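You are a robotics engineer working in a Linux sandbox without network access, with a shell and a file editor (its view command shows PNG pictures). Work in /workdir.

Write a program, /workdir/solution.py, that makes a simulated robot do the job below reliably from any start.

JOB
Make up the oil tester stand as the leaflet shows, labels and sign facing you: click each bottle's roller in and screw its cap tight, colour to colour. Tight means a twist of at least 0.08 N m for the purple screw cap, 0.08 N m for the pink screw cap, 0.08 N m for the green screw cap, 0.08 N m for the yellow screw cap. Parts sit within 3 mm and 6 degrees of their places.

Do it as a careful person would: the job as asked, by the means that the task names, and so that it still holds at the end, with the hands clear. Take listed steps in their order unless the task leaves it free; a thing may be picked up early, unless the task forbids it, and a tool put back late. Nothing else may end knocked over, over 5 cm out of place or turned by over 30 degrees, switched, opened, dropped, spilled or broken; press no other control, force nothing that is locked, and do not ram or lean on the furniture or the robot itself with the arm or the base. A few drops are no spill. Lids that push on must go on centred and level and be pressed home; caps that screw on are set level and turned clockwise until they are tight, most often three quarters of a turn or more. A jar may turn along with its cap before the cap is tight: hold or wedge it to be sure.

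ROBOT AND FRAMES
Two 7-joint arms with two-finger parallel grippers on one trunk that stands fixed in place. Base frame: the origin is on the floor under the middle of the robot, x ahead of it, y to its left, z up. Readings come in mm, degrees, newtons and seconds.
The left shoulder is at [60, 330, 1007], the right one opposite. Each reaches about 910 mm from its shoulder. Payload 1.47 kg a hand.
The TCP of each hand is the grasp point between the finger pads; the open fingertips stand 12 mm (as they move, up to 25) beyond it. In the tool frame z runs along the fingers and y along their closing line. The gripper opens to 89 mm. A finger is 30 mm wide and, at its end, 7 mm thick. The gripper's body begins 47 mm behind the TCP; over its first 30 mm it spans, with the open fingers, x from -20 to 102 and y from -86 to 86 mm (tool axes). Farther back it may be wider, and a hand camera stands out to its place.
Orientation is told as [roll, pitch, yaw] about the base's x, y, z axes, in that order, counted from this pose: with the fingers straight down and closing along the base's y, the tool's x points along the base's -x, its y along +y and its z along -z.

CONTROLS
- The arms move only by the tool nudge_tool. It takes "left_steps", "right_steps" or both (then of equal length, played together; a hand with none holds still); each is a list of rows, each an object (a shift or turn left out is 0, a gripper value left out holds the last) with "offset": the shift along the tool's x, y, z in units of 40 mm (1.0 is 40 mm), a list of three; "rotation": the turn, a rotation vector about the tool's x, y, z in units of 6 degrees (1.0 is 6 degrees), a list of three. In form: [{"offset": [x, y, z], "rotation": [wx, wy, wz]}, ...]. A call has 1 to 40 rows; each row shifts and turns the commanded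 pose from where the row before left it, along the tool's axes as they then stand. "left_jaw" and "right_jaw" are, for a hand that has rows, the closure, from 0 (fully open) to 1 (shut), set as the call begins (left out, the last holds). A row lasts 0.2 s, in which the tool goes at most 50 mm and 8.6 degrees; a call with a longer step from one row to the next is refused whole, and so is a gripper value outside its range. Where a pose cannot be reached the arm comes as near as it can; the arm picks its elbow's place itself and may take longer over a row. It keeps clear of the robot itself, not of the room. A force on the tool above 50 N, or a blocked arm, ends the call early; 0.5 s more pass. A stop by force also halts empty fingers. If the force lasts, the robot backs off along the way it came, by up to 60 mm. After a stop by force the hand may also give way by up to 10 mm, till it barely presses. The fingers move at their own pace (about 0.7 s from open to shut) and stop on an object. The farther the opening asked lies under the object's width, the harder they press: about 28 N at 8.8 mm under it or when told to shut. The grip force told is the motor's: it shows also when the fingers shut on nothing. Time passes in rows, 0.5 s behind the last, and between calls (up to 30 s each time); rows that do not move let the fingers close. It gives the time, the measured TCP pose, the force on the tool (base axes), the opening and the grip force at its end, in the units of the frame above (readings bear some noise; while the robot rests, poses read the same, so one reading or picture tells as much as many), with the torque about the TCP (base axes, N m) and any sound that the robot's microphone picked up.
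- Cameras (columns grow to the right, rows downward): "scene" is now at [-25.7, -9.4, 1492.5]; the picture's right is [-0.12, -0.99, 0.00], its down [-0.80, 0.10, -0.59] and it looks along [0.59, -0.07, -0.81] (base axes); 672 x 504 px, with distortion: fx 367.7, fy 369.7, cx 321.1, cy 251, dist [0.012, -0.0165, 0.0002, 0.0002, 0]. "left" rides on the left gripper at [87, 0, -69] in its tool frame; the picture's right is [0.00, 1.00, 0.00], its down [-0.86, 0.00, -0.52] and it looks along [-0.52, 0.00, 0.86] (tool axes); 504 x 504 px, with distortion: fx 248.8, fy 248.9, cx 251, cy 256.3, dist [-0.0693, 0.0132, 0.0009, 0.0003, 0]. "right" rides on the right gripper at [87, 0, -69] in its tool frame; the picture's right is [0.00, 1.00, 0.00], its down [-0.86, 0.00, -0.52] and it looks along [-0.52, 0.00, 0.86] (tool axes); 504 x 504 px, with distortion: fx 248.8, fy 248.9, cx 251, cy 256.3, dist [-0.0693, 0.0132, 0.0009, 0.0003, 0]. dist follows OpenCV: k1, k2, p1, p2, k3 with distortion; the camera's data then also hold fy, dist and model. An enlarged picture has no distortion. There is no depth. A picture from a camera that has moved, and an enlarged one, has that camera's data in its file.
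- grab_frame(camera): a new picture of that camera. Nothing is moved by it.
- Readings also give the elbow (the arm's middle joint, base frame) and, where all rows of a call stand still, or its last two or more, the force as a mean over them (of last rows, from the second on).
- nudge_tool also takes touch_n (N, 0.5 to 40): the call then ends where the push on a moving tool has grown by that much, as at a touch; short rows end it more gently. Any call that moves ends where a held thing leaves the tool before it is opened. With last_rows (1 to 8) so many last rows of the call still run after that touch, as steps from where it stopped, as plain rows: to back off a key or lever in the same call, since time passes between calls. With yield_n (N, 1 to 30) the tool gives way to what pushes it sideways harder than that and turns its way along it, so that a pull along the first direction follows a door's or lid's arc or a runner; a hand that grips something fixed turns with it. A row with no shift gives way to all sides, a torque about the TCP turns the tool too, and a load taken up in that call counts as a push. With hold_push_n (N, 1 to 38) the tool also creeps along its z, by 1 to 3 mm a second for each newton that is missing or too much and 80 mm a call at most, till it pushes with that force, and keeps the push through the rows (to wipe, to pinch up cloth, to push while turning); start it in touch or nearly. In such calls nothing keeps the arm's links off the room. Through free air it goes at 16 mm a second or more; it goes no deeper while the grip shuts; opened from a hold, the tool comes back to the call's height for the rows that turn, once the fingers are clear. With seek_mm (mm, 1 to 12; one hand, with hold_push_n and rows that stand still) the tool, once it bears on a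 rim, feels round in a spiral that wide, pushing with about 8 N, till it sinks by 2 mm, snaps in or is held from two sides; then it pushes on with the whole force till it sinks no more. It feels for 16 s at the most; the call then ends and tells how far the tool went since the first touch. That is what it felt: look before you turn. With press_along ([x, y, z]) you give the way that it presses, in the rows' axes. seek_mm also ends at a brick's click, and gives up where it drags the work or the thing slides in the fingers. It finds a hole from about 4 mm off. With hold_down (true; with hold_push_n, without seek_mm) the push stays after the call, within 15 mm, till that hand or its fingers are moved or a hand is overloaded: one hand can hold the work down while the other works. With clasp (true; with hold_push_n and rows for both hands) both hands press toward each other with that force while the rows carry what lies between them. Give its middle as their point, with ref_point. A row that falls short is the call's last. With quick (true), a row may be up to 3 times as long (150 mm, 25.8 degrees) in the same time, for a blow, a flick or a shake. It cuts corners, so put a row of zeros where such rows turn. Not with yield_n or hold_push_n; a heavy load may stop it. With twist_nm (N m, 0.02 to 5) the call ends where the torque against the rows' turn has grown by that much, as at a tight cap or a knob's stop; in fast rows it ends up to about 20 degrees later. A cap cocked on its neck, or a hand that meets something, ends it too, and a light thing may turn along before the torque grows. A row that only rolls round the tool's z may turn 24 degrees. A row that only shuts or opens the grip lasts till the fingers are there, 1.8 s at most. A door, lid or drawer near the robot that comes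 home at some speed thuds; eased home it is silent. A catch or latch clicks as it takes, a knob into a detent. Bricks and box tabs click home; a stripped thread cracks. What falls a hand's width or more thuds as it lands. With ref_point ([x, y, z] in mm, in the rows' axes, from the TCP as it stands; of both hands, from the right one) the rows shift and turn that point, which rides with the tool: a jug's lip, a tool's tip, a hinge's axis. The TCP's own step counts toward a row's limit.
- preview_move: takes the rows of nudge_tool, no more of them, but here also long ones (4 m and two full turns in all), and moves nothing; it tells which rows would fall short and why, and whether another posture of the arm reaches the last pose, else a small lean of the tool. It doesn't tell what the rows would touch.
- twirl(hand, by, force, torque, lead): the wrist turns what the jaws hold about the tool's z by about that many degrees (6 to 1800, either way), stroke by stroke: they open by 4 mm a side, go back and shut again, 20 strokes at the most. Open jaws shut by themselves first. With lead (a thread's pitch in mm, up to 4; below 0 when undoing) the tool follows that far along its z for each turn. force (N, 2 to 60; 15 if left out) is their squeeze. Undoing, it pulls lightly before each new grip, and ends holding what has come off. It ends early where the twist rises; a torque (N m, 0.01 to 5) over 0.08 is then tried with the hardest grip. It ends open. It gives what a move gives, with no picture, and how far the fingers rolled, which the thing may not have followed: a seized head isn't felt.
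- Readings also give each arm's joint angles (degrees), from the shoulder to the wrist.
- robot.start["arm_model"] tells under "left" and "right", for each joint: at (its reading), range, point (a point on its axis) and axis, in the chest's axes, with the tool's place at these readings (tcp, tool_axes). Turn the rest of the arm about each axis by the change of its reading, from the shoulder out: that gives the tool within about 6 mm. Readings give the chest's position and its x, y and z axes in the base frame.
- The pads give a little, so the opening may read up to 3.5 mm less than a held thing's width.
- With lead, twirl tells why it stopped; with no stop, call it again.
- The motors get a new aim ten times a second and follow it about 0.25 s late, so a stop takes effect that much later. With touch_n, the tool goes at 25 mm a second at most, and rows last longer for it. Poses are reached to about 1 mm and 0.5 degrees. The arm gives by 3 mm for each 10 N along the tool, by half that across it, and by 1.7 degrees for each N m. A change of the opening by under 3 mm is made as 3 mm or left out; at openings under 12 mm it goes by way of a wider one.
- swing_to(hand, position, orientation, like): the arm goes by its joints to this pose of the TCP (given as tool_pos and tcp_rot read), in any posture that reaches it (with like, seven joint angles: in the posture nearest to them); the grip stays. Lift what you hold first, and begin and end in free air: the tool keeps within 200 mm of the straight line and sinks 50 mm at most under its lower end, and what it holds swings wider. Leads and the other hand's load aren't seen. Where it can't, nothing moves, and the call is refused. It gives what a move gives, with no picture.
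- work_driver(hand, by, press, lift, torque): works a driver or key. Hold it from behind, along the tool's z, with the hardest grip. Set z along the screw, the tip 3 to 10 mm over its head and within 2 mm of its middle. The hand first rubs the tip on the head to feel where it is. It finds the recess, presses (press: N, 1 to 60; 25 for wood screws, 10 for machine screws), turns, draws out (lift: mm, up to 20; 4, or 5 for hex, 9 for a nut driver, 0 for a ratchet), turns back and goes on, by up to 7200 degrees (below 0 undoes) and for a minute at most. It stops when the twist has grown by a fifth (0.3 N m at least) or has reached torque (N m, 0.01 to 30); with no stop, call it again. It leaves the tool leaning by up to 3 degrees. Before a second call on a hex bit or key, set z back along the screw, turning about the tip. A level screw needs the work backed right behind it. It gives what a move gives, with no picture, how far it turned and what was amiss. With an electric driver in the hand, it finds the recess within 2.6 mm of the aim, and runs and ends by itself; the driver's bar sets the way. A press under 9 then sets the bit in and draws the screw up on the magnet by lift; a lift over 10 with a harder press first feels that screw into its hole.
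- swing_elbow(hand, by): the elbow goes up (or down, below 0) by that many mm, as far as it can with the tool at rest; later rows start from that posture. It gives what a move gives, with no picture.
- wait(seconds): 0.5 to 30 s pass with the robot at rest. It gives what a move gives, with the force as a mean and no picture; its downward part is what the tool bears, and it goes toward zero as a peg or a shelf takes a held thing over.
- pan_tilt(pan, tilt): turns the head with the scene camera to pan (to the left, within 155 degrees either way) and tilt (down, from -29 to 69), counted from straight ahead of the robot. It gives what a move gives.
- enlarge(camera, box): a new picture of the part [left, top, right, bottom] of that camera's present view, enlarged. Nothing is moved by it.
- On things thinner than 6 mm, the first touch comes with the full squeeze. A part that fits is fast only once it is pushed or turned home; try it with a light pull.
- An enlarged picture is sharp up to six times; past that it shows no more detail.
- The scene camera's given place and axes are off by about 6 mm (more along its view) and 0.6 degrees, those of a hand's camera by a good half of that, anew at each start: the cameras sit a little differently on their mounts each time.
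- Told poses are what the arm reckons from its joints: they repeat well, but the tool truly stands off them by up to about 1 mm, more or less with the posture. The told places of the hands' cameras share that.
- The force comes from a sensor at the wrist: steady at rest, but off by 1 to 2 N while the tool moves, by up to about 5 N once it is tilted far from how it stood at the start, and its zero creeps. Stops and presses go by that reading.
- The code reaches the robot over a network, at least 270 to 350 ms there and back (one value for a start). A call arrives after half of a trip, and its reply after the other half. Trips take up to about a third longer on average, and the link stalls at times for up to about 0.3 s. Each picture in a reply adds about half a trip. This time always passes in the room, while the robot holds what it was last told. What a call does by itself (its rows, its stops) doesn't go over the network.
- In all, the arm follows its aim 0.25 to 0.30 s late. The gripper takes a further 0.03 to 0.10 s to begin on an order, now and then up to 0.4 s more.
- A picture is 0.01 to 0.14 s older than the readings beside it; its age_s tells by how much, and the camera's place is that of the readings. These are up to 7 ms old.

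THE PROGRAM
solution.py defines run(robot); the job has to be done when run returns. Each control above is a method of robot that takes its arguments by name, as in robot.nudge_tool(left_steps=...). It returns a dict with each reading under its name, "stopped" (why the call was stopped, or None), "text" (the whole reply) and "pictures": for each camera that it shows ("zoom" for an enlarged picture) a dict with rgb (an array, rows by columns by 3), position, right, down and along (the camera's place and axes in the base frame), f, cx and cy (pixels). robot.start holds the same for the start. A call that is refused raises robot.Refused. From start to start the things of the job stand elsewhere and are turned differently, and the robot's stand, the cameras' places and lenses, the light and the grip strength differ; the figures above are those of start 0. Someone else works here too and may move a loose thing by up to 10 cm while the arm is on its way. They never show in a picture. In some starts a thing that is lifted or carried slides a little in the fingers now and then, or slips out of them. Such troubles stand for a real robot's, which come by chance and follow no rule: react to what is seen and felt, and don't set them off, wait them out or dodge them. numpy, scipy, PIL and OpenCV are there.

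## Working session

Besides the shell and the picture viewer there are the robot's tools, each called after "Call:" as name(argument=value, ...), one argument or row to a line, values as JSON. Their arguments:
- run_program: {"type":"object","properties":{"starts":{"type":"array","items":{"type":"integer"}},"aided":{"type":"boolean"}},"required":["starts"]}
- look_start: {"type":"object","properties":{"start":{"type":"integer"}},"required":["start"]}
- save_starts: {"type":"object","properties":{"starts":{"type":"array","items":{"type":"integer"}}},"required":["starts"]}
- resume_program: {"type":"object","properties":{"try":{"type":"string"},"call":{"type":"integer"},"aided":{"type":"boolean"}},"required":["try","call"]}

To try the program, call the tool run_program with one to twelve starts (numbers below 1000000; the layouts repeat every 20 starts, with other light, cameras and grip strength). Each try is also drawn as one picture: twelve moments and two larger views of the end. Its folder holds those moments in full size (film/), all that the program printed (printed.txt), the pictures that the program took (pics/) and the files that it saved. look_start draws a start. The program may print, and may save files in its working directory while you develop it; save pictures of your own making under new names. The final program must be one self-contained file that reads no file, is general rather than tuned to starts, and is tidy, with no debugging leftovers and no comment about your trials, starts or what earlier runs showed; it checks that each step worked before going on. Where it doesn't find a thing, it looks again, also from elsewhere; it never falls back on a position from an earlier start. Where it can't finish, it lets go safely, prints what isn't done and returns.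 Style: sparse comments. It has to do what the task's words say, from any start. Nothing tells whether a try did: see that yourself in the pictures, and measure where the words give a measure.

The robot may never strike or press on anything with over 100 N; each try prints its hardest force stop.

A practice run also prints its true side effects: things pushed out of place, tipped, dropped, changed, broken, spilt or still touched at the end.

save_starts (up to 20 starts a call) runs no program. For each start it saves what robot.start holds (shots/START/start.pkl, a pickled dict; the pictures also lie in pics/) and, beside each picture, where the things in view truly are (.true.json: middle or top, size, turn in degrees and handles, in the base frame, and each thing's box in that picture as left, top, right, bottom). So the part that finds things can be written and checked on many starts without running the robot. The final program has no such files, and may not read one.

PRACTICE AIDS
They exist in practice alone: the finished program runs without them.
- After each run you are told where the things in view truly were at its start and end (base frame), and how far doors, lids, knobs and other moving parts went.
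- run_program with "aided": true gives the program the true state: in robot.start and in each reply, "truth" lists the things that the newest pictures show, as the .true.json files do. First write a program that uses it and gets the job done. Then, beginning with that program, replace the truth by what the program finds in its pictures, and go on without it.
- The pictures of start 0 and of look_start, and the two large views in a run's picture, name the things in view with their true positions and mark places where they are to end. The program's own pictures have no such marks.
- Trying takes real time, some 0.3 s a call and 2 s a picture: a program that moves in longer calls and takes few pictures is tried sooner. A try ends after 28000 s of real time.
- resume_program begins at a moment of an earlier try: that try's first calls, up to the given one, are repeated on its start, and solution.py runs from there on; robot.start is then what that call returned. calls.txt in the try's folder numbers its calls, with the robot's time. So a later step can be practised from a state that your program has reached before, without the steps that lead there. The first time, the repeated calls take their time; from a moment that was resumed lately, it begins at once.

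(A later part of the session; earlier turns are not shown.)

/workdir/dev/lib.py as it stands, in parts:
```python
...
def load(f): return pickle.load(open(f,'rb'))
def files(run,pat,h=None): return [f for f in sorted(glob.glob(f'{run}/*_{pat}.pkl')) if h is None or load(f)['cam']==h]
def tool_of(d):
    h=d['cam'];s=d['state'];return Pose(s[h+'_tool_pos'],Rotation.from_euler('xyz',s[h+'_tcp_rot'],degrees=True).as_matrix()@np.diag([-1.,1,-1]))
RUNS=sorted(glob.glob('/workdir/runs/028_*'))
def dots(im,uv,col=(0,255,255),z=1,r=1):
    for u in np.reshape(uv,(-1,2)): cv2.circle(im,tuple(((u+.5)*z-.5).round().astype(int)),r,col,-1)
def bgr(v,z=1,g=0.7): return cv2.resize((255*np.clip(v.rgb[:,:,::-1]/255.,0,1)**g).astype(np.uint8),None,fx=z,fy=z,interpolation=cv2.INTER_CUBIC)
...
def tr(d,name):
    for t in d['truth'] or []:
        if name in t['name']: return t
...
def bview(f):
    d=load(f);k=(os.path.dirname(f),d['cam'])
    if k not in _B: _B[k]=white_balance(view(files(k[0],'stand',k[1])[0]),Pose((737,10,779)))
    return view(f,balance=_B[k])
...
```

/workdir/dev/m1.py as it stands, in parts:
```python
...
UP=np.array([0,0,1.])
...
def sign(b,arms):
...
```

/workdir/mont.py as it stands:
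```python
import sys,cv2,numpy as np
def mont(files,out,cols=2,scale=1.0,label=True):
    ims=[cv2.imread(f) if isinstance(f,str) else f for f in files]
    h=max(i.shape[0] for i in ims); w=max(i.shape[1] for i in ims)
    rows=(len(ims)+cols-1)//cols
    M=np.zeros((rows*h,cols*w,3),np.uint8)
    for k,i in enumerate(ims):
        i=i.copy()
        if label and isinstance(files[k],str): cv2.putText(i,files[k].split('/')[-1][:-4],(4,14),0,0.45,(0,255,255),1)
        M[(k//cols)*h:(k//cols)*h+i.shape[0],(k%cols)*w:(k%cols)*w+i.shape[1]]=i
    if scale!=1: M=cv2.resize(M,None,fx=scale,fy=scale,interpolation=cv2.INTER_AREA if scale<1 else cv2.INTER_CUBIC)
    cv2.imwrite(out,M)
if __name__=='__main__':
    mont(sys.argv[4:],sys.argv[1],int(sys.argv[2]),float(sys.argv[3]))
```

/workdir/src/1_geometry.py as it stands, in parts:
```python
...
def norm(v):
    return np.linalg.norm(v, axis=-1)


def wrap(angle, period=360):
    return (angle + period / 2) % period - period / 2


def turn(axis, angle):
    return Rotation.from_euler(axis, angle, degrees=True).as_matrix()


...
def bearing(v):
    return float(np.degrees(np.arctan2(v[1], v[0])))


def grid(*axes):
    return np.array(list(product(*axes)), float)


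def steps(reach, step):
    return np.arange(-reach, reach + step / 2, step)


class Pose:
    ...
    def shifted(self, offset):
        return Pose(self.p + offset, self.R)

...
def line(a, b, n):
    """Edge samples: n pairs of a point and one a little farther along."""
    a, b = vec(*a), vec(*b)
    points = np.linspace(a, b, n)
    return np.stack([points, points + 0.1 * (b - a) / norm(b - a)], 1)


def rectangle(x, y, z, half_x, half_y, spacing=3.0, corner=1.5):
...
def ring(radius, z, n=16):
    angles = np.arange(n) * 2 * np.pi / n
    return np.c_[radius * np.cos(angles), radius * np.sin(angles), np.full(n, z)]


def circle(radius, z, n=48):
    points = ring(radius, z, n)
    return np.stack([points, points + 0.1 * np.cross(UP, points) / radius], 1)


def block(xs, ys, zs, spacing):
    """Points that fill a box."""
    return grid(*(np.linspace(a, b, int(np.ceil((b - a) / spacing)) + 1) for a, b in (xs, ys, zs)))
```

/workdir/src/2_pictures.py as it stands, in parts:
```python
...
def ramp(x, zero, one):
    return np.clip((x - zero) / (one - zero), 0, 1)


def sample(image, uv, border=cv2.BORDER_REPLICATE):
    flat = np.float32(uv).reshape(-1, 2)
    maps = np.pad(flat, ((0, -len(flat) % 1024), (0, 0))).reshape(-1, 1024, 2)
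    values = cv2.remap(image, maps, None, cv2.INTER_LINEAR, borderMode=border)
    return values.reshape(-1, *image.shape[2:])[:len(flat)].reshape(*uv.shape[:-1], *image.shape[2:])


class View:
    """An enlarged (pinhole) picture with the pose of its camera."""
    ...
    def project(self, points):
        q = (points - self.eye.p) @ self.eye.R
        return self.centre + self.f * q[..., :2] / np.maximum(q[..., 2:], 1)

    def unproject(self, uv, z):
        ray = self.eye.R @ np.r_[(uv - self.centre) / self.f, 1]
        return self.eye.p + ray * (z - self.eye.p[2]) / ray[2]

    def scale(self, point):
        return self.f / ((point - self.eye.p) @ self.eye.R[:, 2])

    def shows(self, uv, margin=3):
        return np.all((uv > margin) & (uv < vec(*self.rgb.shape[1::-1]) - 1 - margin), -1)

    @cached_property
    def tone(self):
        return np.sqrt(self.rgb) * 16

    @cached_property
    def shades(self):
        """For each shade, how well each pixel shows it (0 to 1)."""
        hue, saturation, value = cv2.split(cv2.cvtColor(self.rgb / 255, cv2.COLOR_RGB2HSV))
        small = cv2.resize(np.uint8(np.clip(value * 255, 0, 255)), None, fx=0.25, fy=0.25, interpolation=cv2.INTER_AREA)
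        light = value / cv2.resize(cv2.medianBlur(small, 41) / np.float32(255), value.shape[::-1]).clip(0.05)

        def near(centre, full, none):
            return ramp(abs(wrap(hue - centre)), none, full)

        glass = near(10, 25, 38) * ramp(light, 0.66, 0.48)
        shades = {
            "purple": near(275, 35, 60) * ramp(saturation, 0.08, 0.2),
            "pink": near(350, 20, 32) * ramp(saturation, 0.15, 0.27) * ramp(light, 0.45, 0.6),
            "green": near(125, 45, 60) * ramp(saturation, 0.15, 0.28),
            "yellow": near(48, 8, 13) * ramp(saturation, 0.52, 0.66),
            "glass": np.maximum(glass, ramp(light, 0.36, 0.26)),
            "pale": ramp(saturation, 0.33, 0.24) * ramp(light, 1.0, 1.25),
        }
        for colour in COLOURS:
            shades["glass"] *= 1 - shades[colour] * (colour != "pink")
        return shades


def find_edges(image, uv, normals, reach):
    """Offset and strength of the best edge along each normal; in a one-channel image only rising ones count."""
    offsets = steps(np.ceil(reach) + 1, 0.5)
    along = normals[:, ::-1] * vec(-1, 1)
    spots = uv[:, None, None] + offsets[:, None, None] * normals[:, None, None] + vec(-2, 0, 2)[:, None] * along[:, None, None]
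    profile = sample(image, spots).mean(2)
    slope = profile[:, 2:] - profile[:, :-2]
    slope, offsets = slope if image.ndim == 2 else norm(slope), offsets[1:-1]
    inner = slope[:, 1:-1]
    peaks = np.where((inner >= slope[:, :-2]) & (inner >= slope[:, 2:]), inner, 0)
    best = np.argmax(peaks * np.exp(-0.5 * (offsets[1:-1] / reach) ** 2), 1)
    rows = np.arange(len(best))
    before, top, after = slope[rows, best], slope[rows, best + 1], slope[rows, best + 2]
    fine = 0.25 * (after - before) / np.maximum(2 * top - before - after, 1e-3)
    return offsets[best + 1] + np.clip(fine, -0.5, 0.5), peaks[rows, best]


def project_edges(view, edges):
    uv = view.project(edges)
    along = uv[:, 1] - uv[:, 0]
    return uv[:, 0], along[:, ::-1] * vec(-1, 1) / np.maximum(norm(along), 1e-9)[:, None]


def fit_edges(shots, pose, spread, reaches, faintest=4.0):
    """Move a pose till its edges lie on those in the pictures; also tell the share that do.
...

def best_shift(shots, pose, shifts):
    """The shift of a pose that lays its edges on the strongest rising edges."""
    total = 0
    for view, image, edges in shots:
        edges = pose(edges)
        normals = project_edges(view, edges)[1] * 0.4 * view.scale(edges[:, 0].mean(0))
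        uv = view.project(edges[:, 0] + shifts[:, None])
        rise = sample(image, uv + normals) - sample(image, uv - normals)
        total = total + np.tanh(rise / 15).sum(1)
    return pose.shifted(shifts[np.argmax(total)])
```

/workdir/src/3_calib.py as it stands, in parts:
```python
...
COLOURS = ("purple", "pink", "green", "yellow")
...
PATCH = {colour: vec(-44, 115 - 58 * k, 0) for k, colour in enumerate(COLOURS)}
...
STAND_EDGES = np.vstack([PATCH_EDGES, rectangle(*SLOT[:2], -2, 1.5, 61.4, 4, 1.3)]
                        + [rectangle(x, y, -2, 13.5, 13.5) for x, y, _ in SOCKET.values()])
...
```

View /tmp/a.png

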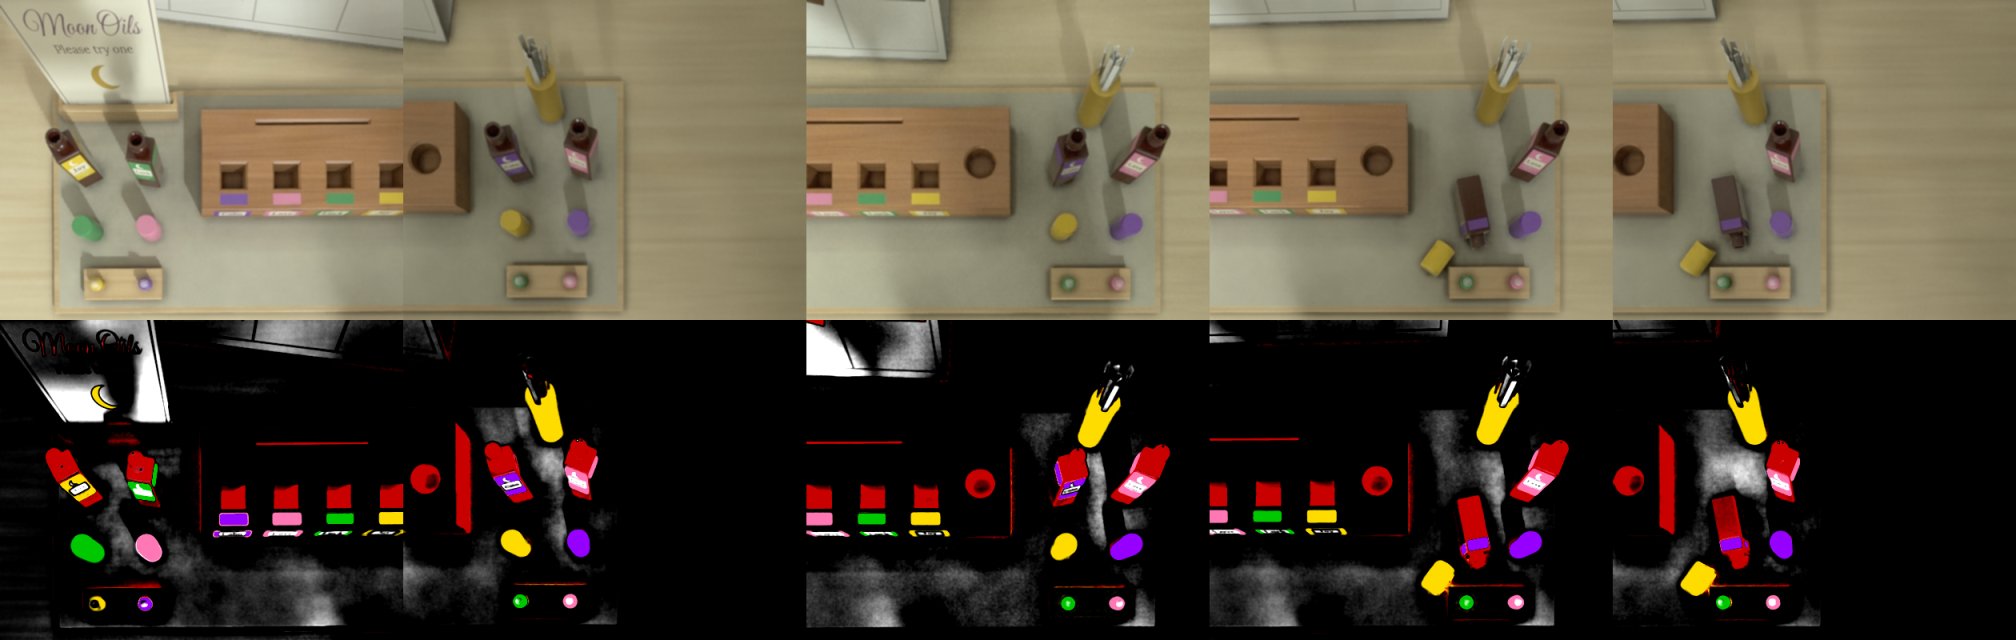

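```bash
cd /workdir; python3 - <<'E'
s=open('src/2_pictures.py').read()
a=s.index('    @cached_property\n    def shades');b=s.index('def find_edges')
s=s[:a]+'''    @cached_property
    def shades(self):
        """For each shade, how well each pixel shows it (0 to 1)."""
        hue, saturation, value = cv2.split(cv2.cvtColor(self.rgb / 255, cv2.COLOR_RGB2HSV))
        small = cv2.resize(np.uint8(np.clip(value, 0.02, 1) * 255), None, fx=0.25, fy=0.25, interpolation=cv2.INTER_AREA)
        surroundings = cv2.medianBlur(small, min(int(self.f / 8) | 1, 125)) / np.float32(255)
        light = value / cv2.resize(surroundings, value.shape[::-1])
        grain = self.f / 160
        detail = cv2.GaussianBlur(abs(light - cv2.GaussianBlur(light, (0, 0), grain)), (0, 0), grain)

        def near(centre, full, none):
            return ramp(abs(wrap(hue - centre)), none, full)

        shades = {
            "purple": near(275, 35, 60) * ramp(saturation, 0.08, 0.2),
            "pink": near(350, 20, 32) * ramp(saturation, 0.15, 0.27) * ramp(light, 0.45, 0.6),
            "green": near(125, 45, 60) * ramp(saturation, 0.15, 0.28),
            "yellow": near(48, 8, 13) * ramp(saturation, 0.52, 0.66),
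            "strips": ramp(detail, 0.02, 0.06) * ramp(saturation, 0.5, 0.35),
        }
        dark = np.maximum(near(10, 25, 38) * ramp(light, 0.66, 0.48), ramp(light, 0.36, 0.26))
        shades["glass"] = dark * (1 - shades["purple"]) * (1 - shades["green"]) * (1 - shades["yellow"])
        return shades

    def explain(self, points):
        """Play down the pixels that the hull of these points accounts for."""
        mask = np.zeros(self.rgb.shape[:2], np.uint8)
        cv2.fillConvexPoly(mask, cv2.convexHull(np.int32(self.project(points).clip(-9999, 9999).round())), 1)
        mask = cv2.dilate(mask, np.ones((5, 5), np.uint8)) > 0
        for shade in self.shades.values():
            shade[mask] = np.minimum(shade[mask], 0.25)


'''+s[b:]
open('src/2_pictures.py','w').write(s)
s=open('src/3_calib.py').read()
s+='''

def fit_stand(views, guess, reaches=(2.5, 1.5, 0.8, 0.8)):
    return fit_edges([(v, v.tone, STAND_EDGES) for v in views], guess, vec(5, 5, 5, 0, 0, 3), reaches)


def find_stand(view):
    """The stand's pose from its row of purple, pink and green patches, or None."""
    def blobs(colour):
        _, _, stats, centres = cv2.connectedComponentsWithStats(np.uint8(view.shades[colour] > 0.5))
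        below = [view.unproject(c, view.eye.p[2] - 1) - view.eye.p for c in centres[1:][stats[1:, 4] > 20]]
        return below

    best, best_share = None, 0.4
    for purple, pink, green in product(*map(blobs, COLOURS[:3])):
        depth = norm(PATCH["purple"] - PATCH["green"]) / max(norm(purple - green), 1e-6)
        if 100 < depth < 1000 and depth * norm(pink - (purple + green) / 2) < 5:
            R = turn("z", bearing(purple - green) - 90)
            pose, share = fit_stand([view], Pose(view.eye.p + depth * pink - R @ PATCH["pink"], R))
            if share > best_share:
                best, best_share = pose, share
    return best
'''
s=s.replace('''        below = [view.unproject(c, view.eye.p[2] - 1) - view.eye.p for c in centres[1:][stats[1:, 4] > 20]]
        return below
''','''        return [view.unproject(c, view.eye.p[2] - 1) - view.eye.p for c in centres[1:][stats[1:, 4] > 20]]
''')
open('src/3_calib.py','w').write(s)
E
cat > src/4_parts.py <<'E'

# ---------------------------------------------------------------- the parts

# A part's frame lies in the middle of its foot, z along its axis; its print faces -x.

def tube(radius, low, high, spacing):
    """Points with their normals, six numbers each."""
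    rows = [np.c_[ring(radius, z, 16), ring(1, 0, 16)] for z in np.arange(low + spacing / 2, high, spacing)]
    return np.vstack(rows)


def disc(inner, outer, z, spacing):
    points = grid(steps(outer, spacing), steps(outer, spacing), [z])
    points = points[(norm(points[:, :2]) >= inner) & (norm(points[:, :2]) < outer - 0.5)]
    return np.c_[points, np.tile(UP, (len(points), 1))]


def bottle_faces(quarters, heights):
    face = grid([-13], (-8, 0, 8), heights, [-1], [0], [0]).reshape(-1, 2, 3)
    return np.vstack([(face @ turn("z", 90 * k).T).reshape(-1, 6) for k in quarters])


def crescent():
    points = grid([-1], steps(14, 2), 50 + steps(14, 2), [-1], [0], [0])
    return points[(norm(points[:, 1:3] - (0, 50)) < 13.5) & (norm(points[:, 1:3] - (-6.5, 51.5)) > 13.7)]


@dataclass(frozen=True, eq=False)
class Kind:
    name: str
    width: float
    middle: float
    outline: np.ndarray     # corners of what the shades cover
    body: np.ndarray        # points that must not be hit
    skin: dict              # shade -> points with normals; "own" is the part's colour
    sides: int = 1          # how many turns about its axis look different
    rest: float = 0         # height of its foot over the ground as it is laid out


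BOTTLE = Kind(
    "bottle", 26, 36, np.vstack([grid((-13, 13), (-13, 13), (0, 62)), ring(8.5, 76, 8)]),
    np.vstack([block((-13, 13), (-13, 13), (0, 62), 9), ring(8.5, 76, 8)]),
    {"glass": np.vstack([bottle_faces([0], (3, 10, 17)), bottle_faces((1, 2, 3), range(3, 45, 7)),
                         disc(0, 15, 62, 6), tube(8.5, 62, 76, 14), disc(0, 8.5, 76, 5)]),
     "own": np.vstack([bottle_faces([0], (24, 29, 48, 55)), bottle_faces((1, 2, 3), (49, 55))])}, sides=24)
ROLLER = Kind(
    "roller", 14.8, 13, np.vstack([ring(7.4, 8), ring(7.4, 17), ring(3, 22)]),
    np.vstack([ring(5.5, 0, 6), ring(7.4, 8, 8), ring(7.4, 17, 8), [(0, 0, 23)]]),
    {"own": np.vstack([tube(7.4, 8, 17, 3), disc(5.2, 7.4, 17, 1.8)])}, rest=4)
CAP = Kind(
    "cap", 23, 17, np.vstack([ring(11.3, 0), ring(11.3, 33.5)]),
    np.vstack([ring(11.5, z, 10) for z in (0, 11, 22, 33.5)]),
    {"own": np.vstack([tube(11.3, 0, 33.5, 5.6), disc(0, 11.3, 33.5, 4.5)])})
HOLDER = Kind(
    "holder", 30, 25, np.vstack([ring(15, 0), ring(15, 50)]),
    np.vstack([ring(15, z, 10) for z in (0, 12, 25, 38, 50, 65, 79)]),
    {"own": np.vstack([tube(15, 0, 50, 7), disc(11, 15, 50, 3)]), "strips": np.vstack([tube(7, 56, 77, 7), disc(0, 8, 75, 4)])})
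SIGN = Kind(
    "sign", 2, 50, crescent()[:, :3], block((0, 0), (-60, 60), (0, 125), 10), {"own": crescent()}, sides=24, rest=2)


@dataclass(frozen=True)
class Part:
    kind: Kind
    colour: str

    def __str__(self):
        return self.kind.name if self.kind in (HOLDER, SIGN) else f"{self.colour} {self.kind.name}"


# ---------------------------------------------------------------- finding them

COMPASS = ring(1, 0, 12)[:, :2]


def likeness(views, part, spots, turns):
    """How well the part explains the pictures, for each pair of a foot position and an orientation."""
    keys = [part.colour if key == "own" else key for key in part.kind.skin]
    hits, weights = np.zeros((2, len(keys) + 1, len(spots)))
    for view in views:
        def place(points):
            return spots[:, None] + points @ turns.transpose(0, 2, 1)

        def count(k, image, uv, weight):
            weight = weight * view.shows(uv)
            hits[k] += (sample(image, uv) * weight).sum(1)
            weights[k] += weight.sum(1)

        toward = np.einsum("ni,nij->nj", view.eye.p - spots - part.kind.middle * turns[:, :, 2], turns)
        toward /= norm(toward)[:, None]
        for k, (key, skin) in enumerate(zip(keys, part.kind.skin.values())):
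            count(k, view.shades[key], view.project(place(skin[:, :3])), np.maximum(toward @ skin[:, 3:].T, 0))
        corners = view.project(place(part.kind.outline))
        halo = np.take_along_axis(corners, np.argmax(corners @ COMPASS.T, 1)[..., None], 1)
        halo += COMPASS * (1 + 2 * view.scale(spots))[:, None, None]
        halo = np.hstack([halo, (halo + np.roll(halo, 1, 1)) / 2])
        count(-1, np.max([view.shades[key] for key in keys if key != "strips"], 0), halo, 1.0)
    shares = (hits[:-1] + 0.25) / (weights[:-1] + 0.5)
    return shares.prod(0) ** (1 / len(keys)) - hits[-1] / (weights[-1] + 1)


def is_upright(pose):
    return pose.R[2, 2] > 0.7


def polish(views, part, pose, strides=(4, 2, 1), heights=(0,)):
    """Slide and turn a pose on its ground to where it explains the pictures best."""
    moves = grid((0, -1, 1), (0, -1, 1), (0, -1, 1) if part.kind.sides > 1 or not is_upright(pose) else [0], heights)
    for stride in strides:
        for _ in range(5):
            turns = turn("z", 2 * stride * moves[:, 2]).reshape(-1, 3, 3) @ pose.R
            middles = pose(part.kind.middle * UP) + np.c_[stride * moves[:, :2], stride * moves[:, 3]]
            spots = middles - part.kind.middle * turns[:, :, 2]
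            scores = likeness(views, part, spots, turns)
            best = np.argmax(scores)
            pose = Pose(spots[best], turns[best])
            if best == 0:
                break
    return pose, scores[best]


def postures(kind):
    """For standing and lying: the height of the middle over the ground, and the orientations."""
    yield kind.rest + kind.middle, np.array([turn("z", 360 * k / kind.sides) for k in range(kind.sides)])
    if kind is not SIGN:
        rolls = (0, 90, 180, 270) if kind is BOTTLE else (0,)
        yield kind.width / 2, np.array([turn("ZYZ", (yaw, 90, roll)) for yaw in range(0, 360, 20) for roll in rolls])


def search(views, part, ground):
    """The likeliest pose of a part on the given ground points, and its likeness."""
    kind, found = part.kind, [(None, 0.0)]
    for height, turns in postures(kind):
        middles = ground + height * UP
        seen, covered = np.zeros((2, len(middles)))
        for view in views:
            shade = np.maximum(view.shades[part.colour], view.shades["glass"] * (kind is BOTTLE))
            uv = view.project(middles)
            seen += view.shows(uv)
            covered += view.shows(uv) * sample(cv2.GaussianBlur(shade, (0, 0), view.f / 80), uv)
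        cover = covered / np.maximum(seen, 1)
        order = np.argsort(-cover)[:max(90, 6000 // len(turns))]
        middles = middles[order[cover[order] > 0.3]]
        if len(middles):
            every = np.tile(turns, (len(middles), 1, 1))
            spots = np.repeat(middles, len(turns), 0) - kind.middle * every[:, :, 2]
            scores = likeness(views, part, spots, every)
            found += [polish(views, part, Pose(spots[k], every[k])) for k in np.argsort(-scores)[:3] if scores[k] > 0.3]
    return max(found, key=lambda f: f[1])
E
cd dev; cat > t6.py <<'E'
from lib import *
S=Pose((737,10,779))
for run in RUNS:
    d=load(files(run,'scene')[0]);t=time.time();p=find_stand(View(d));print(run[-2:],p.p-S.p,round(p.yaw,1),end=' ')
    for h in('left','right'):
        for n in('stand','standfull'):
            p=find_stand(view(files(run,n,h)[0]));print(p and p.p-S.p,end=' ')
    print(round(time.time()-t,1))
PARTS=[Part(BOTTLE,c) for c in COLOURS]+[Part(HOLDER,'yellow'),Part(SIGN,'yellow')]+[Part(k,c) for k in(CAP,ROLLER) for c in COLOURS]
BOT={'purple':'calm','pink':'love','green':'luck','yellow':'joy'}
def tname(p): return BOT[p.colour] if p.kind is BOTTLE else p.colour+' screw' if p.kind is CAP else p.colour+' roller' if p.kind is ROLLER else p.kind.name
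G=grid(np.arange(540,880,5),np.arange(-420,440,5),[749])
for run,pat,h in [(r,'survey',h) for r in RUNS[:6:2] for h in('left','right')]+[(RUNS[2],'dropped','right')]:
    V=[bview(f) for f in files(run,pat,h)[:2]];t=time.time()
    for v in V: v.explain(S(grid((-55,55),(-150,150),(-30,0))))
    o=[]
    for p in PARTS:
        pose,sc=search(V,p,G)
        if pose is None: continue
        T=tr(V[1].d,tname(p)) or tr(V[0].d,tname(p));H={BOTTLE:38,CAP:17,ROLLER:11.5,HOLDER:39.5,SIGN:62.5}[p.kind]
        e=(pose(H*UP)-T['centre']).round()[:2].astype(int).tolist() if T else None
        o.append(f"{p.colour[:2]}{p.kind.name[0].upper()} {sc:.2f}{'' if is_upright(pose) else 'L'} {e}"+(f" {wrap(pose.yaw-T['yaw']-90):.0f}" if T and p.kind.sides>1 else ''))
        if sc>0.6:
            for v in V: v.explain(pose(p.kind.body))
    print(run[-2:],h[0],round(time.time()-t,1),' | '.join(o))
E
python3 t6.py
```

```text
11 [-4.17  1.69  0.8 ] -0.4 [ 0.32  0.27 -0.23] [ 0.94  0.26 -0.61] [ 1.62 -1.51  1.04] [ 2.21 -1.38  0.63] 0.2
12 [  2.65   3.19 -10.69] -0.3 [ 0.74 -0.03  0.6 ] [1.19 0.42 1.  ] [0.53 0.29 0.45] [ 0.86 -0.23  0.96] 0.2
13 [-3.09  6.53  1.97] 0.5 [-0.88  0.23 -1.13] [-0.29  0.42 -1.44] [ 0.42 -0.17 -1.07] [ 0.33 -0.05 -0.49] 0.2
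14 [  0.78   0.   -10.28] 1.1 [1.41 0.32 1.96] [2.02 0.2  1.83] [ 0.79 -0.27  0.03] [ 1.01 -0.66  0.45] 0.2
15 [-0.59 -3.57 -6.28] 0.0 [-0.06 -0.77 -0.91] [ 0.22 -0.59 -1.15] [ 0.22  0.56 -0.78] [ 0.3   0.7  -0.61] 0.2
16 [ 3.75 -6.91 -7.13] 0.0 [-0.47 -0.07 -0.44] [-0.    0.01 -0.48] [-0.24  0.77 -0.82] [-0.01  0.69 -0.03] 0.2
11 l 1.3 grB 0.84 [0, 0] 5 | yeB 0.79 [0, 0] 2 | yeS 0.72 [6, 11] 110 | piC 0.98 [0, 0] | grC 0.95 [0, 0] | puR 0.84 [0, 0] | yeR 0.77 [1, 0]
11 r 1.2 puB 0.83 [2, -2] 1 | piB 0.88 [2, -2] 5 | yeH 0.83 [3, -1] | yeS 0.82 [-151, -474] 52 | puC 0.94 [2, -1] | piC 0.40 [-62, -474] | grC 0.32 [-62, -492] | yeC 0.57 [2, -1] | piR 0.93 [1, -1] | grR 0.87 [1, 0] | yeR 0.42L [61, -478]
13 l 1.2 grB 0.83 [-2, 0] 5 | yeB 0.77 [-2, -1] 1 | yeS 0.62 [5, 8] 88 | piC 0.98 [-1, 0] | grC 0.95 [-2, 0] | puR 0.85 [-1, 0] | yeR 0.77 [-1, 0]
13 r 1.3 puB 0.82 [0, -1] 3 | piB 0.88 [0, 0] 4 | yeH 0.85 [-1, 0] | yeS 0.84 [-152, -474] 54 | puC 0.96 [0, 0] | piC 0.39 [-63, -474] | grC 0.34 [-63, -500] | yeC 0.57 [1, 0] | piR 0.96 [0, 0] | grR 0.90 [0, 0] | yeR 0.42L [59, -478]
15 l 1.3 grB 0.82 [-1, -1] 5 | yeB 0.80 [-1, -1] 3 | yeS 0.74 [5, 11] 110 | piC 0.98 [-1, -1] | grC 0.96 [-1, -1] | puR 0.84 [0, -1] | yeR 0.84 [0, 0]
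15 r 1.3 puB 0.81 [0, 0] 1 | piB 0.89 [0, 0] 4 | yeH 0.83 [0, 0] | yeS 0.83 [-153, -473] 58 | puC 0.95 [0, 0] | piC 0.40 [-64, -473] | yeC 0.58 [0, 0] | piR 0.94 [0, 0] | grR 0.86 [0, 1] | yeR 0.43L [59, -478]
13 r 1.2 puB 0.84L [0, 1] -44 | piB 0.90 [0, -1] 2 | yeH 0.84 [0, -1] | yeS 0.78 [-195, -417] -74 | puC 0.94 [0, -1] | piC 0.39 [-63, -474] | grC 0.33 [-64, -500] | yeC 0.74L [-1, -5] | piR 0.95 [0, 0] | grR 0.89 [0, 0]
```

```bash
cd /workdir; python3 - <<'E'
s=open('src/2_pictures.py').read()
s=s.replace('''            "strips": ramp(detail, 0.02, 0.06) * ramp(saturation, 0.5, 0.35),
''','''            "busy": ramp(detail, 0.02, 0.06) * ramp(saturation, 0.5, 0.35),
            "blank": ramp(detail, 0.05, 0.02) * ramp(saturation, 0.3, 0.22) * ramp(light, 0.6, 1.0),
''')
open('src/2_pictures.py','w').write(s)
s=open('src/4_parts.py').read()
s=s.replace('"strips": np','"busy": np').replace('for key in keys if key != "strips"]','for key in keys if key not in ("busy", "blank")]')
s=s.replace('''def crescent():
    points = grid([-1], steps(14, 2), 50 + steps(14, 2), [-1], [0], [0])
''','''def card(ys, zs):
    return grid([-1], ys, zs, [-1], [0], [0])


def crescent():
    points = card(steps(14, 2), 50 + steps(14, 2))
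''')
s=s.replace('''block((0, 0), (-60, 60), (0, 125), 10), {"own": crescent()}, sides=24, rest=2)''','''block((0, 0), (-60, 60), (0, 125), 10),
    {"own": crescent(), "busy": np.vstack([card((-56, 56), range(25, 120, 10)), card(steps(30, 12), (80, 97))]),
     "blank": card((-44, -26, 26, 44), (30, 48, 66))}, sides=36, rest=2)''')
open('src/4_parts.py','w').write(s)
E
cd dev; sed -i 's/^for run in RUNS:/for run in []:/' t6.py; python3 t6.py
```

```text
11 l 1.3 grB 0.84 [0, 0] 5 | yeB 0.79 [0, 0] 2 | yeS 0.50 [-4, 1] 168 | piC 0.98 [0, 0] | grC 0.95 [0, 0] | puR 0.84 [0, 0] | yeR 0.77 [1, 0]
11 r 1.1 puB 0.83 [2, -2] 1 | piB 0.88 [2, -2] 5 | yeH 0.83 [3, -1] | yeS 0.50 [-145, -436] -130 | puC 0.94 [2, -1] | piC 0.40 [-62, -474] | grC 0.32 [-62, -492] | yeC 0.93 [2, -1] | piR 0.93 [1, -1] | grR 0.87 [1, 0]
13 l 1.3 grB 0.83 [-2, 0] 5 | yeB 0.77 [-2, -1] 1 | yeS 0.50 [-13, 1] 170 | piC 0.98 [-1, 0] | grC 0.95 [-2, 0] | puR 0.85 [-1, 0] | yeR 0.77 [-1, 0]
13 r 1.1 puB 0.82 [0, -1] 3 | piB 0.88 [0, 0] 4 | yeH 0.85 [-1, 0] | yeS 0.50 [-145, -436] -130 | puC 0.96 [0, 0] | piC 0.39 [-63, -474] | grC 0.34 [-63, -500] | yeC 0.94 [0, 0] | piR 0.96 [0, 0] | grR 0.90 [0, 0]
15 l 1.3 grB 0.82 [-1, -1] 5 | yeB 0.80 [-1, -1] 3 | yeS 0.50 [-5, -4] -128 | piC 0.98 [-1, -1] | grC 0.96 [-1, -1] | puR 0.84 [0, -1] | yeR 0.84 [0, 0]
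15 r 1.3 puB 0.81 [0, 0] 1 | piB 0.89 [0, 0] 4 | yeH 0.83 [0, 0] | yeS 0.50 [-145, -436] -130 | puC 0.95 [0, 0] | piC 0.40 [-64, -473] | grC 0.33 [-62, -502] | yeC 0.94 [0, 0] | piR 0.94 [0, 0] | grR 0.88 [0, 1]
13 r 1.2 puB 0.84L [0, 1] -44 | piB 0.90 [0, -1] 2 | yeH 0.84 [0, -1] | yeS 0.50 [-170, -463] -176 | puC 0.94 [0, -1] | piC 0.39 [-63, -474] | grC 0.33 [-64, -500] | yeC 0.96L [1, -2] | piR 0.95 [0, 0] | grR 0.89 [0, 0]
```

```bash
cd /workdir; python3 - <<'E'
s=open('src/4_parts.py').read()
s=s.replace("middles[order[cover[order] > 0.3]]","middles[order[cover[order] > 0.15]]")
s=s.replace("return shares.prod(0) ** (1 / len(keys)) - hits[-1] / (weights[-1] + 1)","return (weights[:-1].sum(0) > 1) * shares.prod(0) ** (1 / len(keys)) - hits[-1] / (weights[-1] + 1)")
open('src/4_parts.py','w').write(s)
E
cd dev; python3 t6.py | grep ' l '; python3 - <<'E'
from lib import *
V=[bview(f) for f in (files(RUNS[0],'survey')[0],files(RUNS[1],'survey')[1],files(RUNS[2],'survey')[1],files(RUNS[3],'survey')[2])]
ims=[]
for v in V:
    im=np.uint8(np.dstack([v.shades['blank'],v.shades['yellow'],v.shades['busy']])*255).copy()
    for k in SIGN.skin.values(): dots(im,v.project(Pose((809,255,751))(k[:,:3])),(255,255,255))
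    ims.append(im[:260])
mont(ims,'/tmp/a.png',2,1.3)
E
```

```text
11 l 1.6 grB 0.84 [0, 0] 5 | yeB 0.79 [0, 0] 2 | yeS 0.93 [1, 0] -0 | piC 0.98 [0, 0] | grC 0.95 [0, 0] | puR 0.84 [0, 0] | yeR 0.77 [1, 0]
13 l 1.4 grB 0.83 [-2, 0] 5 | yeB 0.77 [-2, -1] 1 | yeS 0.92 [-1, 0] 0 | piC 0.98 [-1, 0] | grC 0.95 [-2, 0] | puR 0.85 [-1, 0] | yeR 0.77 [-1, 0]
15 l 1.4 grB 0.82 [-1, -1] 5 | yeB 0.80 [-1, -1] 3 | yeS 0.92 [0, -1] 0 | piC 0.98 [-1, -1] | grC 0.96 [-1, -1] | puR 0.84 [0, -1] | yeR 0.84 [0, 0]
```

View /tmp/a.png

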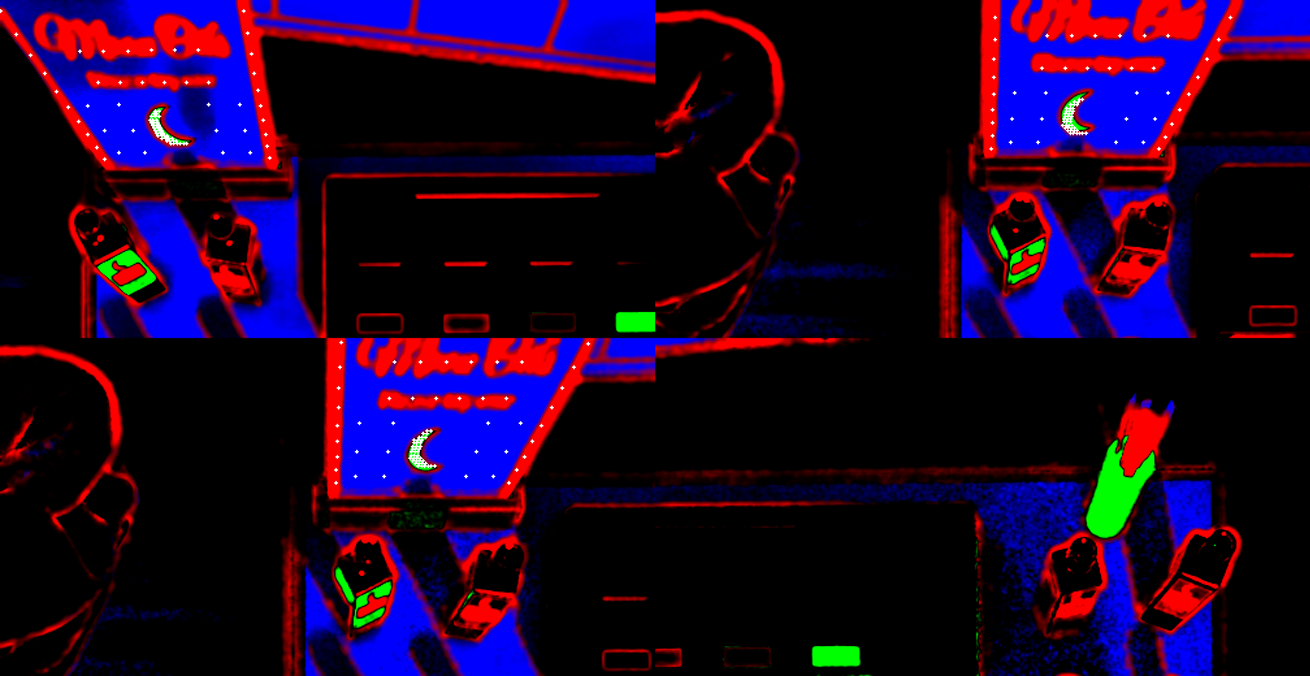

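```bash
cd /workdir/dev; python3 - <<'E'
from lib import *
ims=[]
for r,i in((RUNS[3],0),(RUNS[5],1)):
    for k in('bottle','roller','cap','holder'):
        F=files(r,'held_'+k);ims.append(bgr(bview(F[min(i,len(F)-1)]),g=.5)[40:420,70:434])
mont(ims,'/tmp/a.png',4,1.1)
E
```

```text
(no output)
```

View /tmp/a.png

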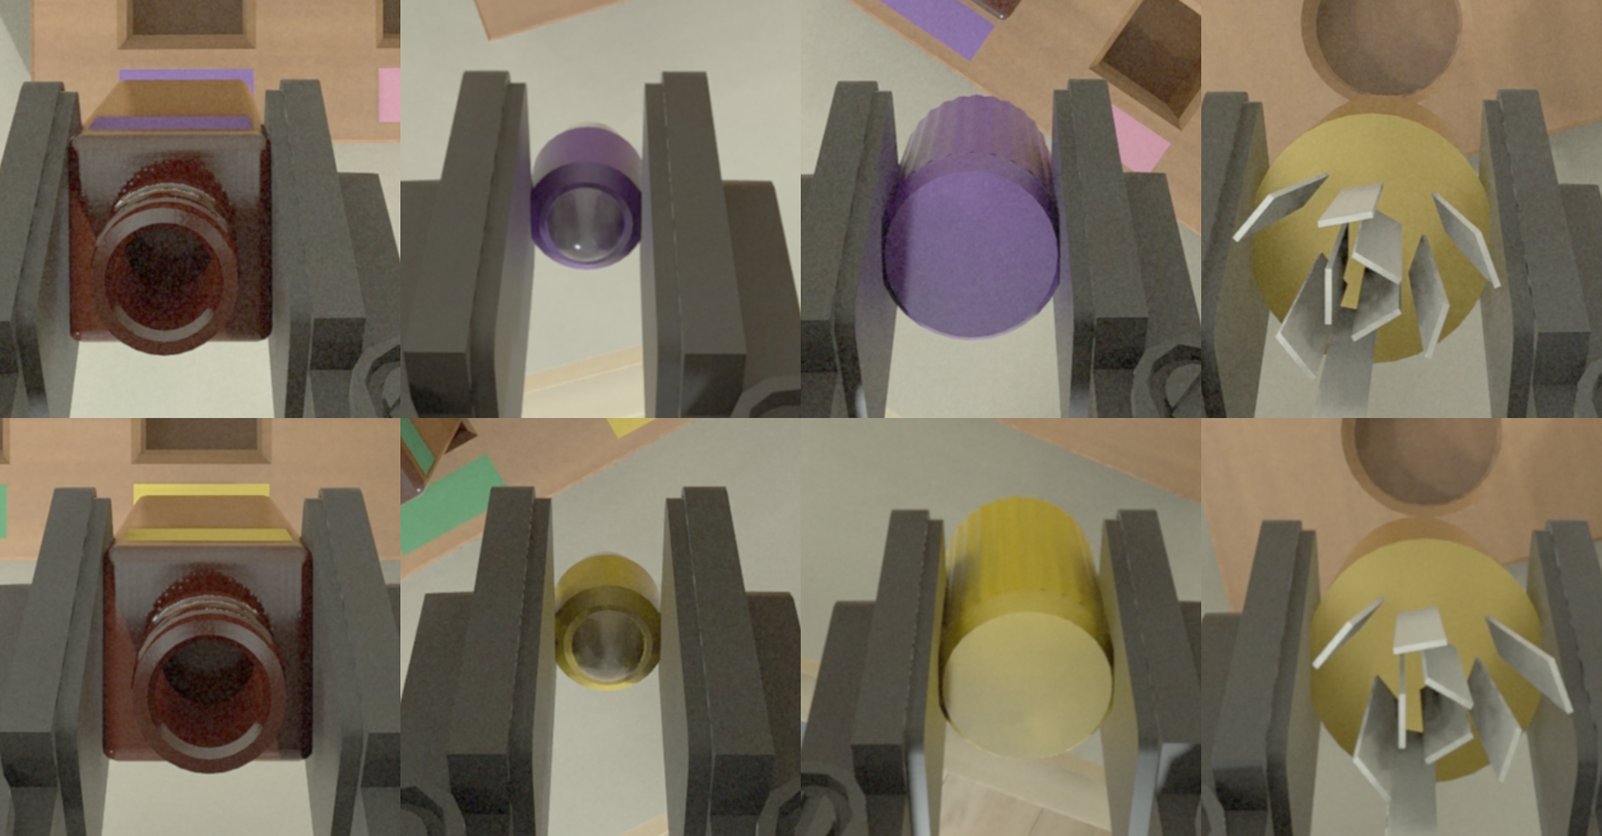

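```bash
cd /workdir; python3 - <<'E'
s=open('src/2_pictures.py').read()
a=s.index('def best_shift')
s=s[:a]+'''def best_shift(shots, pose, shifts):
    """The shift of a pose that lays its edges on the strongest edges in the pictures."""
    total = 0
    for view, image, edges in shots:
        edges = pose(edges(view, pose) if callable(edges) else edges)
        normals = project_edges(view, edges)[1] * max(1.0, 0.4 * view.scale(edges[:, 0].mean(0)))
        uv = view.project(edges[:, 0] + shifts[:, None])
        rise = sample(image, uv + normals) - sample(image, uv - normals)
        total = total + np.tanh((rise if image.ndim == 2 else norm(rise)) / 20).sum(1)
    return pose.shifted(shifts[np.argmax(total)])

'''
open('src/2_pictures.py','w').write(s)
s=open('src/4_parts.py').read()
s=s.replace('''    sides: int = 1 ''','''    rims: np.ndarray        # edges that show from above
    sides: int = 1 ''')
s=s.replace('''    rest: float = 0         # height of its foot over the ground as it is laid out
''','''    rest: float = 0         # height of its foot over the ground as it is laid out

    def silhouette(self, view, pose):
        hull = cv2.convexHull(np.float32(view.project(pose(self.outline))), returnPoints=False)[:, 0]
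        pairs = zip(self.outline[hull], self.outline[np.roll(hull, 1)])
        return np.vstack([line(a + (b - a) / 8, b - (b - a) / 8, 2 + int(norm(b - a) / 2.5)) for a, b in pairs])

    def edges(self, view, pose):
        return np.vstack([self.silhouette(view, pose), self.rims])
''')
s=s.replace("bottle_faces((1, 2, 3), (49, 55))])}, sides=24)","bottle_faces((1, 2, 3), (49, 55))])},\n    np.vstack([rectangle(0, 0, 61, 13, 13, 2, 3), circle(8.3, 76, 32)]), sides=24)")
s=s.replace("disc(5.2, 7.4, 17, 1.8)])}, rest=4)","disc(5.2, 7.4, 17, 1.8)])}, circle(7.4, 16, 32), rest=4)")
s=s.replace("disc(0, 11.3, 33.5, 4.5)])})","disc(0, 11.3, 33.5, 4.5)])}, circle(10.9, 33.5))")
s=s.replace("disc(0, 8, 75, 4)])})","disc(0, 8, 75, 4)])},\n    circle(15, 50, 64))")
s=s.replace("(30, 48, 66))}, sides=36","(30, 48, 66))}, sign_print(), sides=36")
s=s.replace('''@dataclass(frozen=True, eq=False)''','''def sign_print():
    """The sign's rim, both flanks of its border line and the back of its moon, as edges that rise toward the card."""
    frames = [rectangle(0, 0, 0, 60, 62.5, 4, 3), rectangle(0, 0, 0, 55.2, 57.7, 4, 4), rectangle(0, 0, 0, 56.8, 59.3, 4, 4)[:, ::-1]]
    moon = circle(14.5, 0, 40)[:, ::-1] - vec(0, 12.5, 0)
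    flat = np.vstack(frames + [moon[moon[:, 0, 0] > -2]])
    edges = np.stack([np.full(flat.shape[:2], -1.0), flat[..., 0], flat[..., 1] + 62.5], -1)
    return edges[edges[:, 0, 2] > 20]


@dataclass(frozen=True, eq=False)''')
open('src/4_parts.py','w').write(s)
E
cd dev; cat >> lib.py <<'E'
BOT={'purple':'calm','pink':'love','green':'luck','yellow':'joy'}
def tname(p): return BOT[p.colour] if p.kind is BOTTLE else p.colour+' screw' if p.kind is CAP else p.colour+' roller' if p.kind is ROLLER else p.kind.name
HC={'bottle':38,'cap':16.7,'roller':11.4,'holder':39.4,'sign':62.5}
KIND={k.name:k for k in(BOTTLE,ROLLER,CAP,HOLDER,SIGN)}
def centred(v,kind):
    T=[t for t in v.d['truth'] if kind in t['name']]
    return min(T,key=lambda t:norm(v.project(vec(*t['centre']))-252)) if T else None
def tpose(t,kind):
    z=t['foot_top_z'][0];return Pose((t['centre'][0],t['centre'][1],z),turn('z',t['yaw']+90 if kind in('bottle','sign') else 0))
E
cat > t7.py <<'E'
from lib import *
ims=[]
for kind in('bottle','roller','cap','holder'):
  K=KIND[kind]
  for n in('pre_','grip_','held_'):
    E=[]
    for run in RUNS:
      for f in files(run,n+kind):
        v=bview(f);t=centred(v,kind)
        if t is None or norm(v.project(vec(*t['centre']))-252)>150: continue
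        T=tpose(t,kind);tool=tool_of(v.d);fw=-tool.R[:,2]*0+np.cross(UP,tool.R[:,1]);fw*=np.sign(fw@tool.R[:,0]);F=turn('z',bearing(fw))
        if n=='pre_': p,sh=fit_edges([(v,v.tone,K.silhouette)],T.shifted([1,-1,0]),vec(3,3,3,0,0,6*(kind=='bottle')),(2,1.2,.7,.5))
        else:
            p=best_shift([(v,v.tone,K.edges)],T.shifted(12*UP+2*fw),grid(steps(6,.5),[0],np.arange(-30,6,1.5))@F.T)
            p,sh=fit_edges([(v,v.tone,K.edges)],p,vec(2,2,3,2,2,0),(1,.7,.5,.4))
        E.append(np.r_[(p(HC[kind]*UP)-T(HC[kind]*UP))@F,(p.R[:,2]@F)[:2]*57.3,wrap(p.yaw-T.yaw),sh,t['tilt']])
        if run==RUNS[3] and f==files(run,n+kind)[0]: im=bgr(v,g=.5);dots(im,v.project(p(K.edges(v,p)[:,0])),(0,0,255));ims.append(im[40:420,70:434])
    print(kind,n,len(E),np.median(E,0),np.std(E,0),'minshare',np.min(E,0)[6].round(2))
mont(ims,'/tmp/a.png',6,0.9)
E
python3 t7.py
```

```text
bottle pre_ 18 [-0.02  0.02 -5.28 -0.    0.    0.08  1.    0.  ] [0.64 0.45 0.75 0.   0.   0.13 0.07 0.  ] minshare 0.75
bottle grip_ 18 [-1.41  0.1  -5.26 -0.1  -0.14 -0.    0.73  0.  ] [0.66 0.43 2.62 0.6  0.73 0.   0.07 0.23] minshare 0.51
bottle held_ 17 [-1.72  0.24 -4.78  0.35 -0.04  0.    0.73  0.  ] [0.67 0.4  3.03 0.64 0.75 0.   0.05 0.32] minshare 0.62
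roller pre_ 17 [-0.13 -0.    0.75 -0.    0.    0.    0.79  0.  ] [0.58 0.45 2.   0.   0.   0.   0.17 0.  ] minshare 0.33
roller grip_ 17 [-1.89  0.09 -2.82 -1.31 -0.39 -0.    0.62  1.  ] [2.12 0.45 3.76 0.85 0.89 0.01 0.09 1.29] minshare 0.49
roller held_ 17 [-0.4  -0.08 -0.11 -1.73 -0.29 -0.    0.68  1.  ] [1.93 0.37 3.99 1.04 0.84 0.02 0.06 1.33] minshare 0.52
cap pre_ 18 [ 0.45 -0.1   3.73  0.    0.    0.    0.93  0.  ] [0.65 0.54 2.69 0.   0.   0.   0.11 0.  ] minshare 0.59
cap grip_ 16 [-0.43  0.06 -1.59 -2.22 -0.04  0.    0.77  0.  ] [1.21 0.46 2.09 1.61 0.79 0.02 0.1  0.5 ] minshare 0.51
cap held_ 16 [-0.68 -0.08 -1.58 -2.28  0.24 -0.    0.8   0.  ] [1.19 0.39 1.86 1.55 0.51 0.02 0.07 0.48] minshare 0.67
holder pre_ 6 [-0.11 -0.32  5.06 -0.    0.   -0.    0.91  0.  ] [0.42 0.71 0.5  0.   0.   0.   0.03 0.  ] minshare 0.89
holder grip_ 6 [ 0.37 -0.12  1.74 -0.23  0.09  0.    0.83  0.  ] [0.19 0.29 4.7  0.23 0.35 0.   0.14 0.  ] minshare 0.44
holder held_ 6 [ 0.19 -0.09  1.03  0.74 -0.1  -0.    0.72  0.  ] [0.62 0.22 5.74 1.07 0.64 0.01 0.11 0.47] minshare 0.45
```

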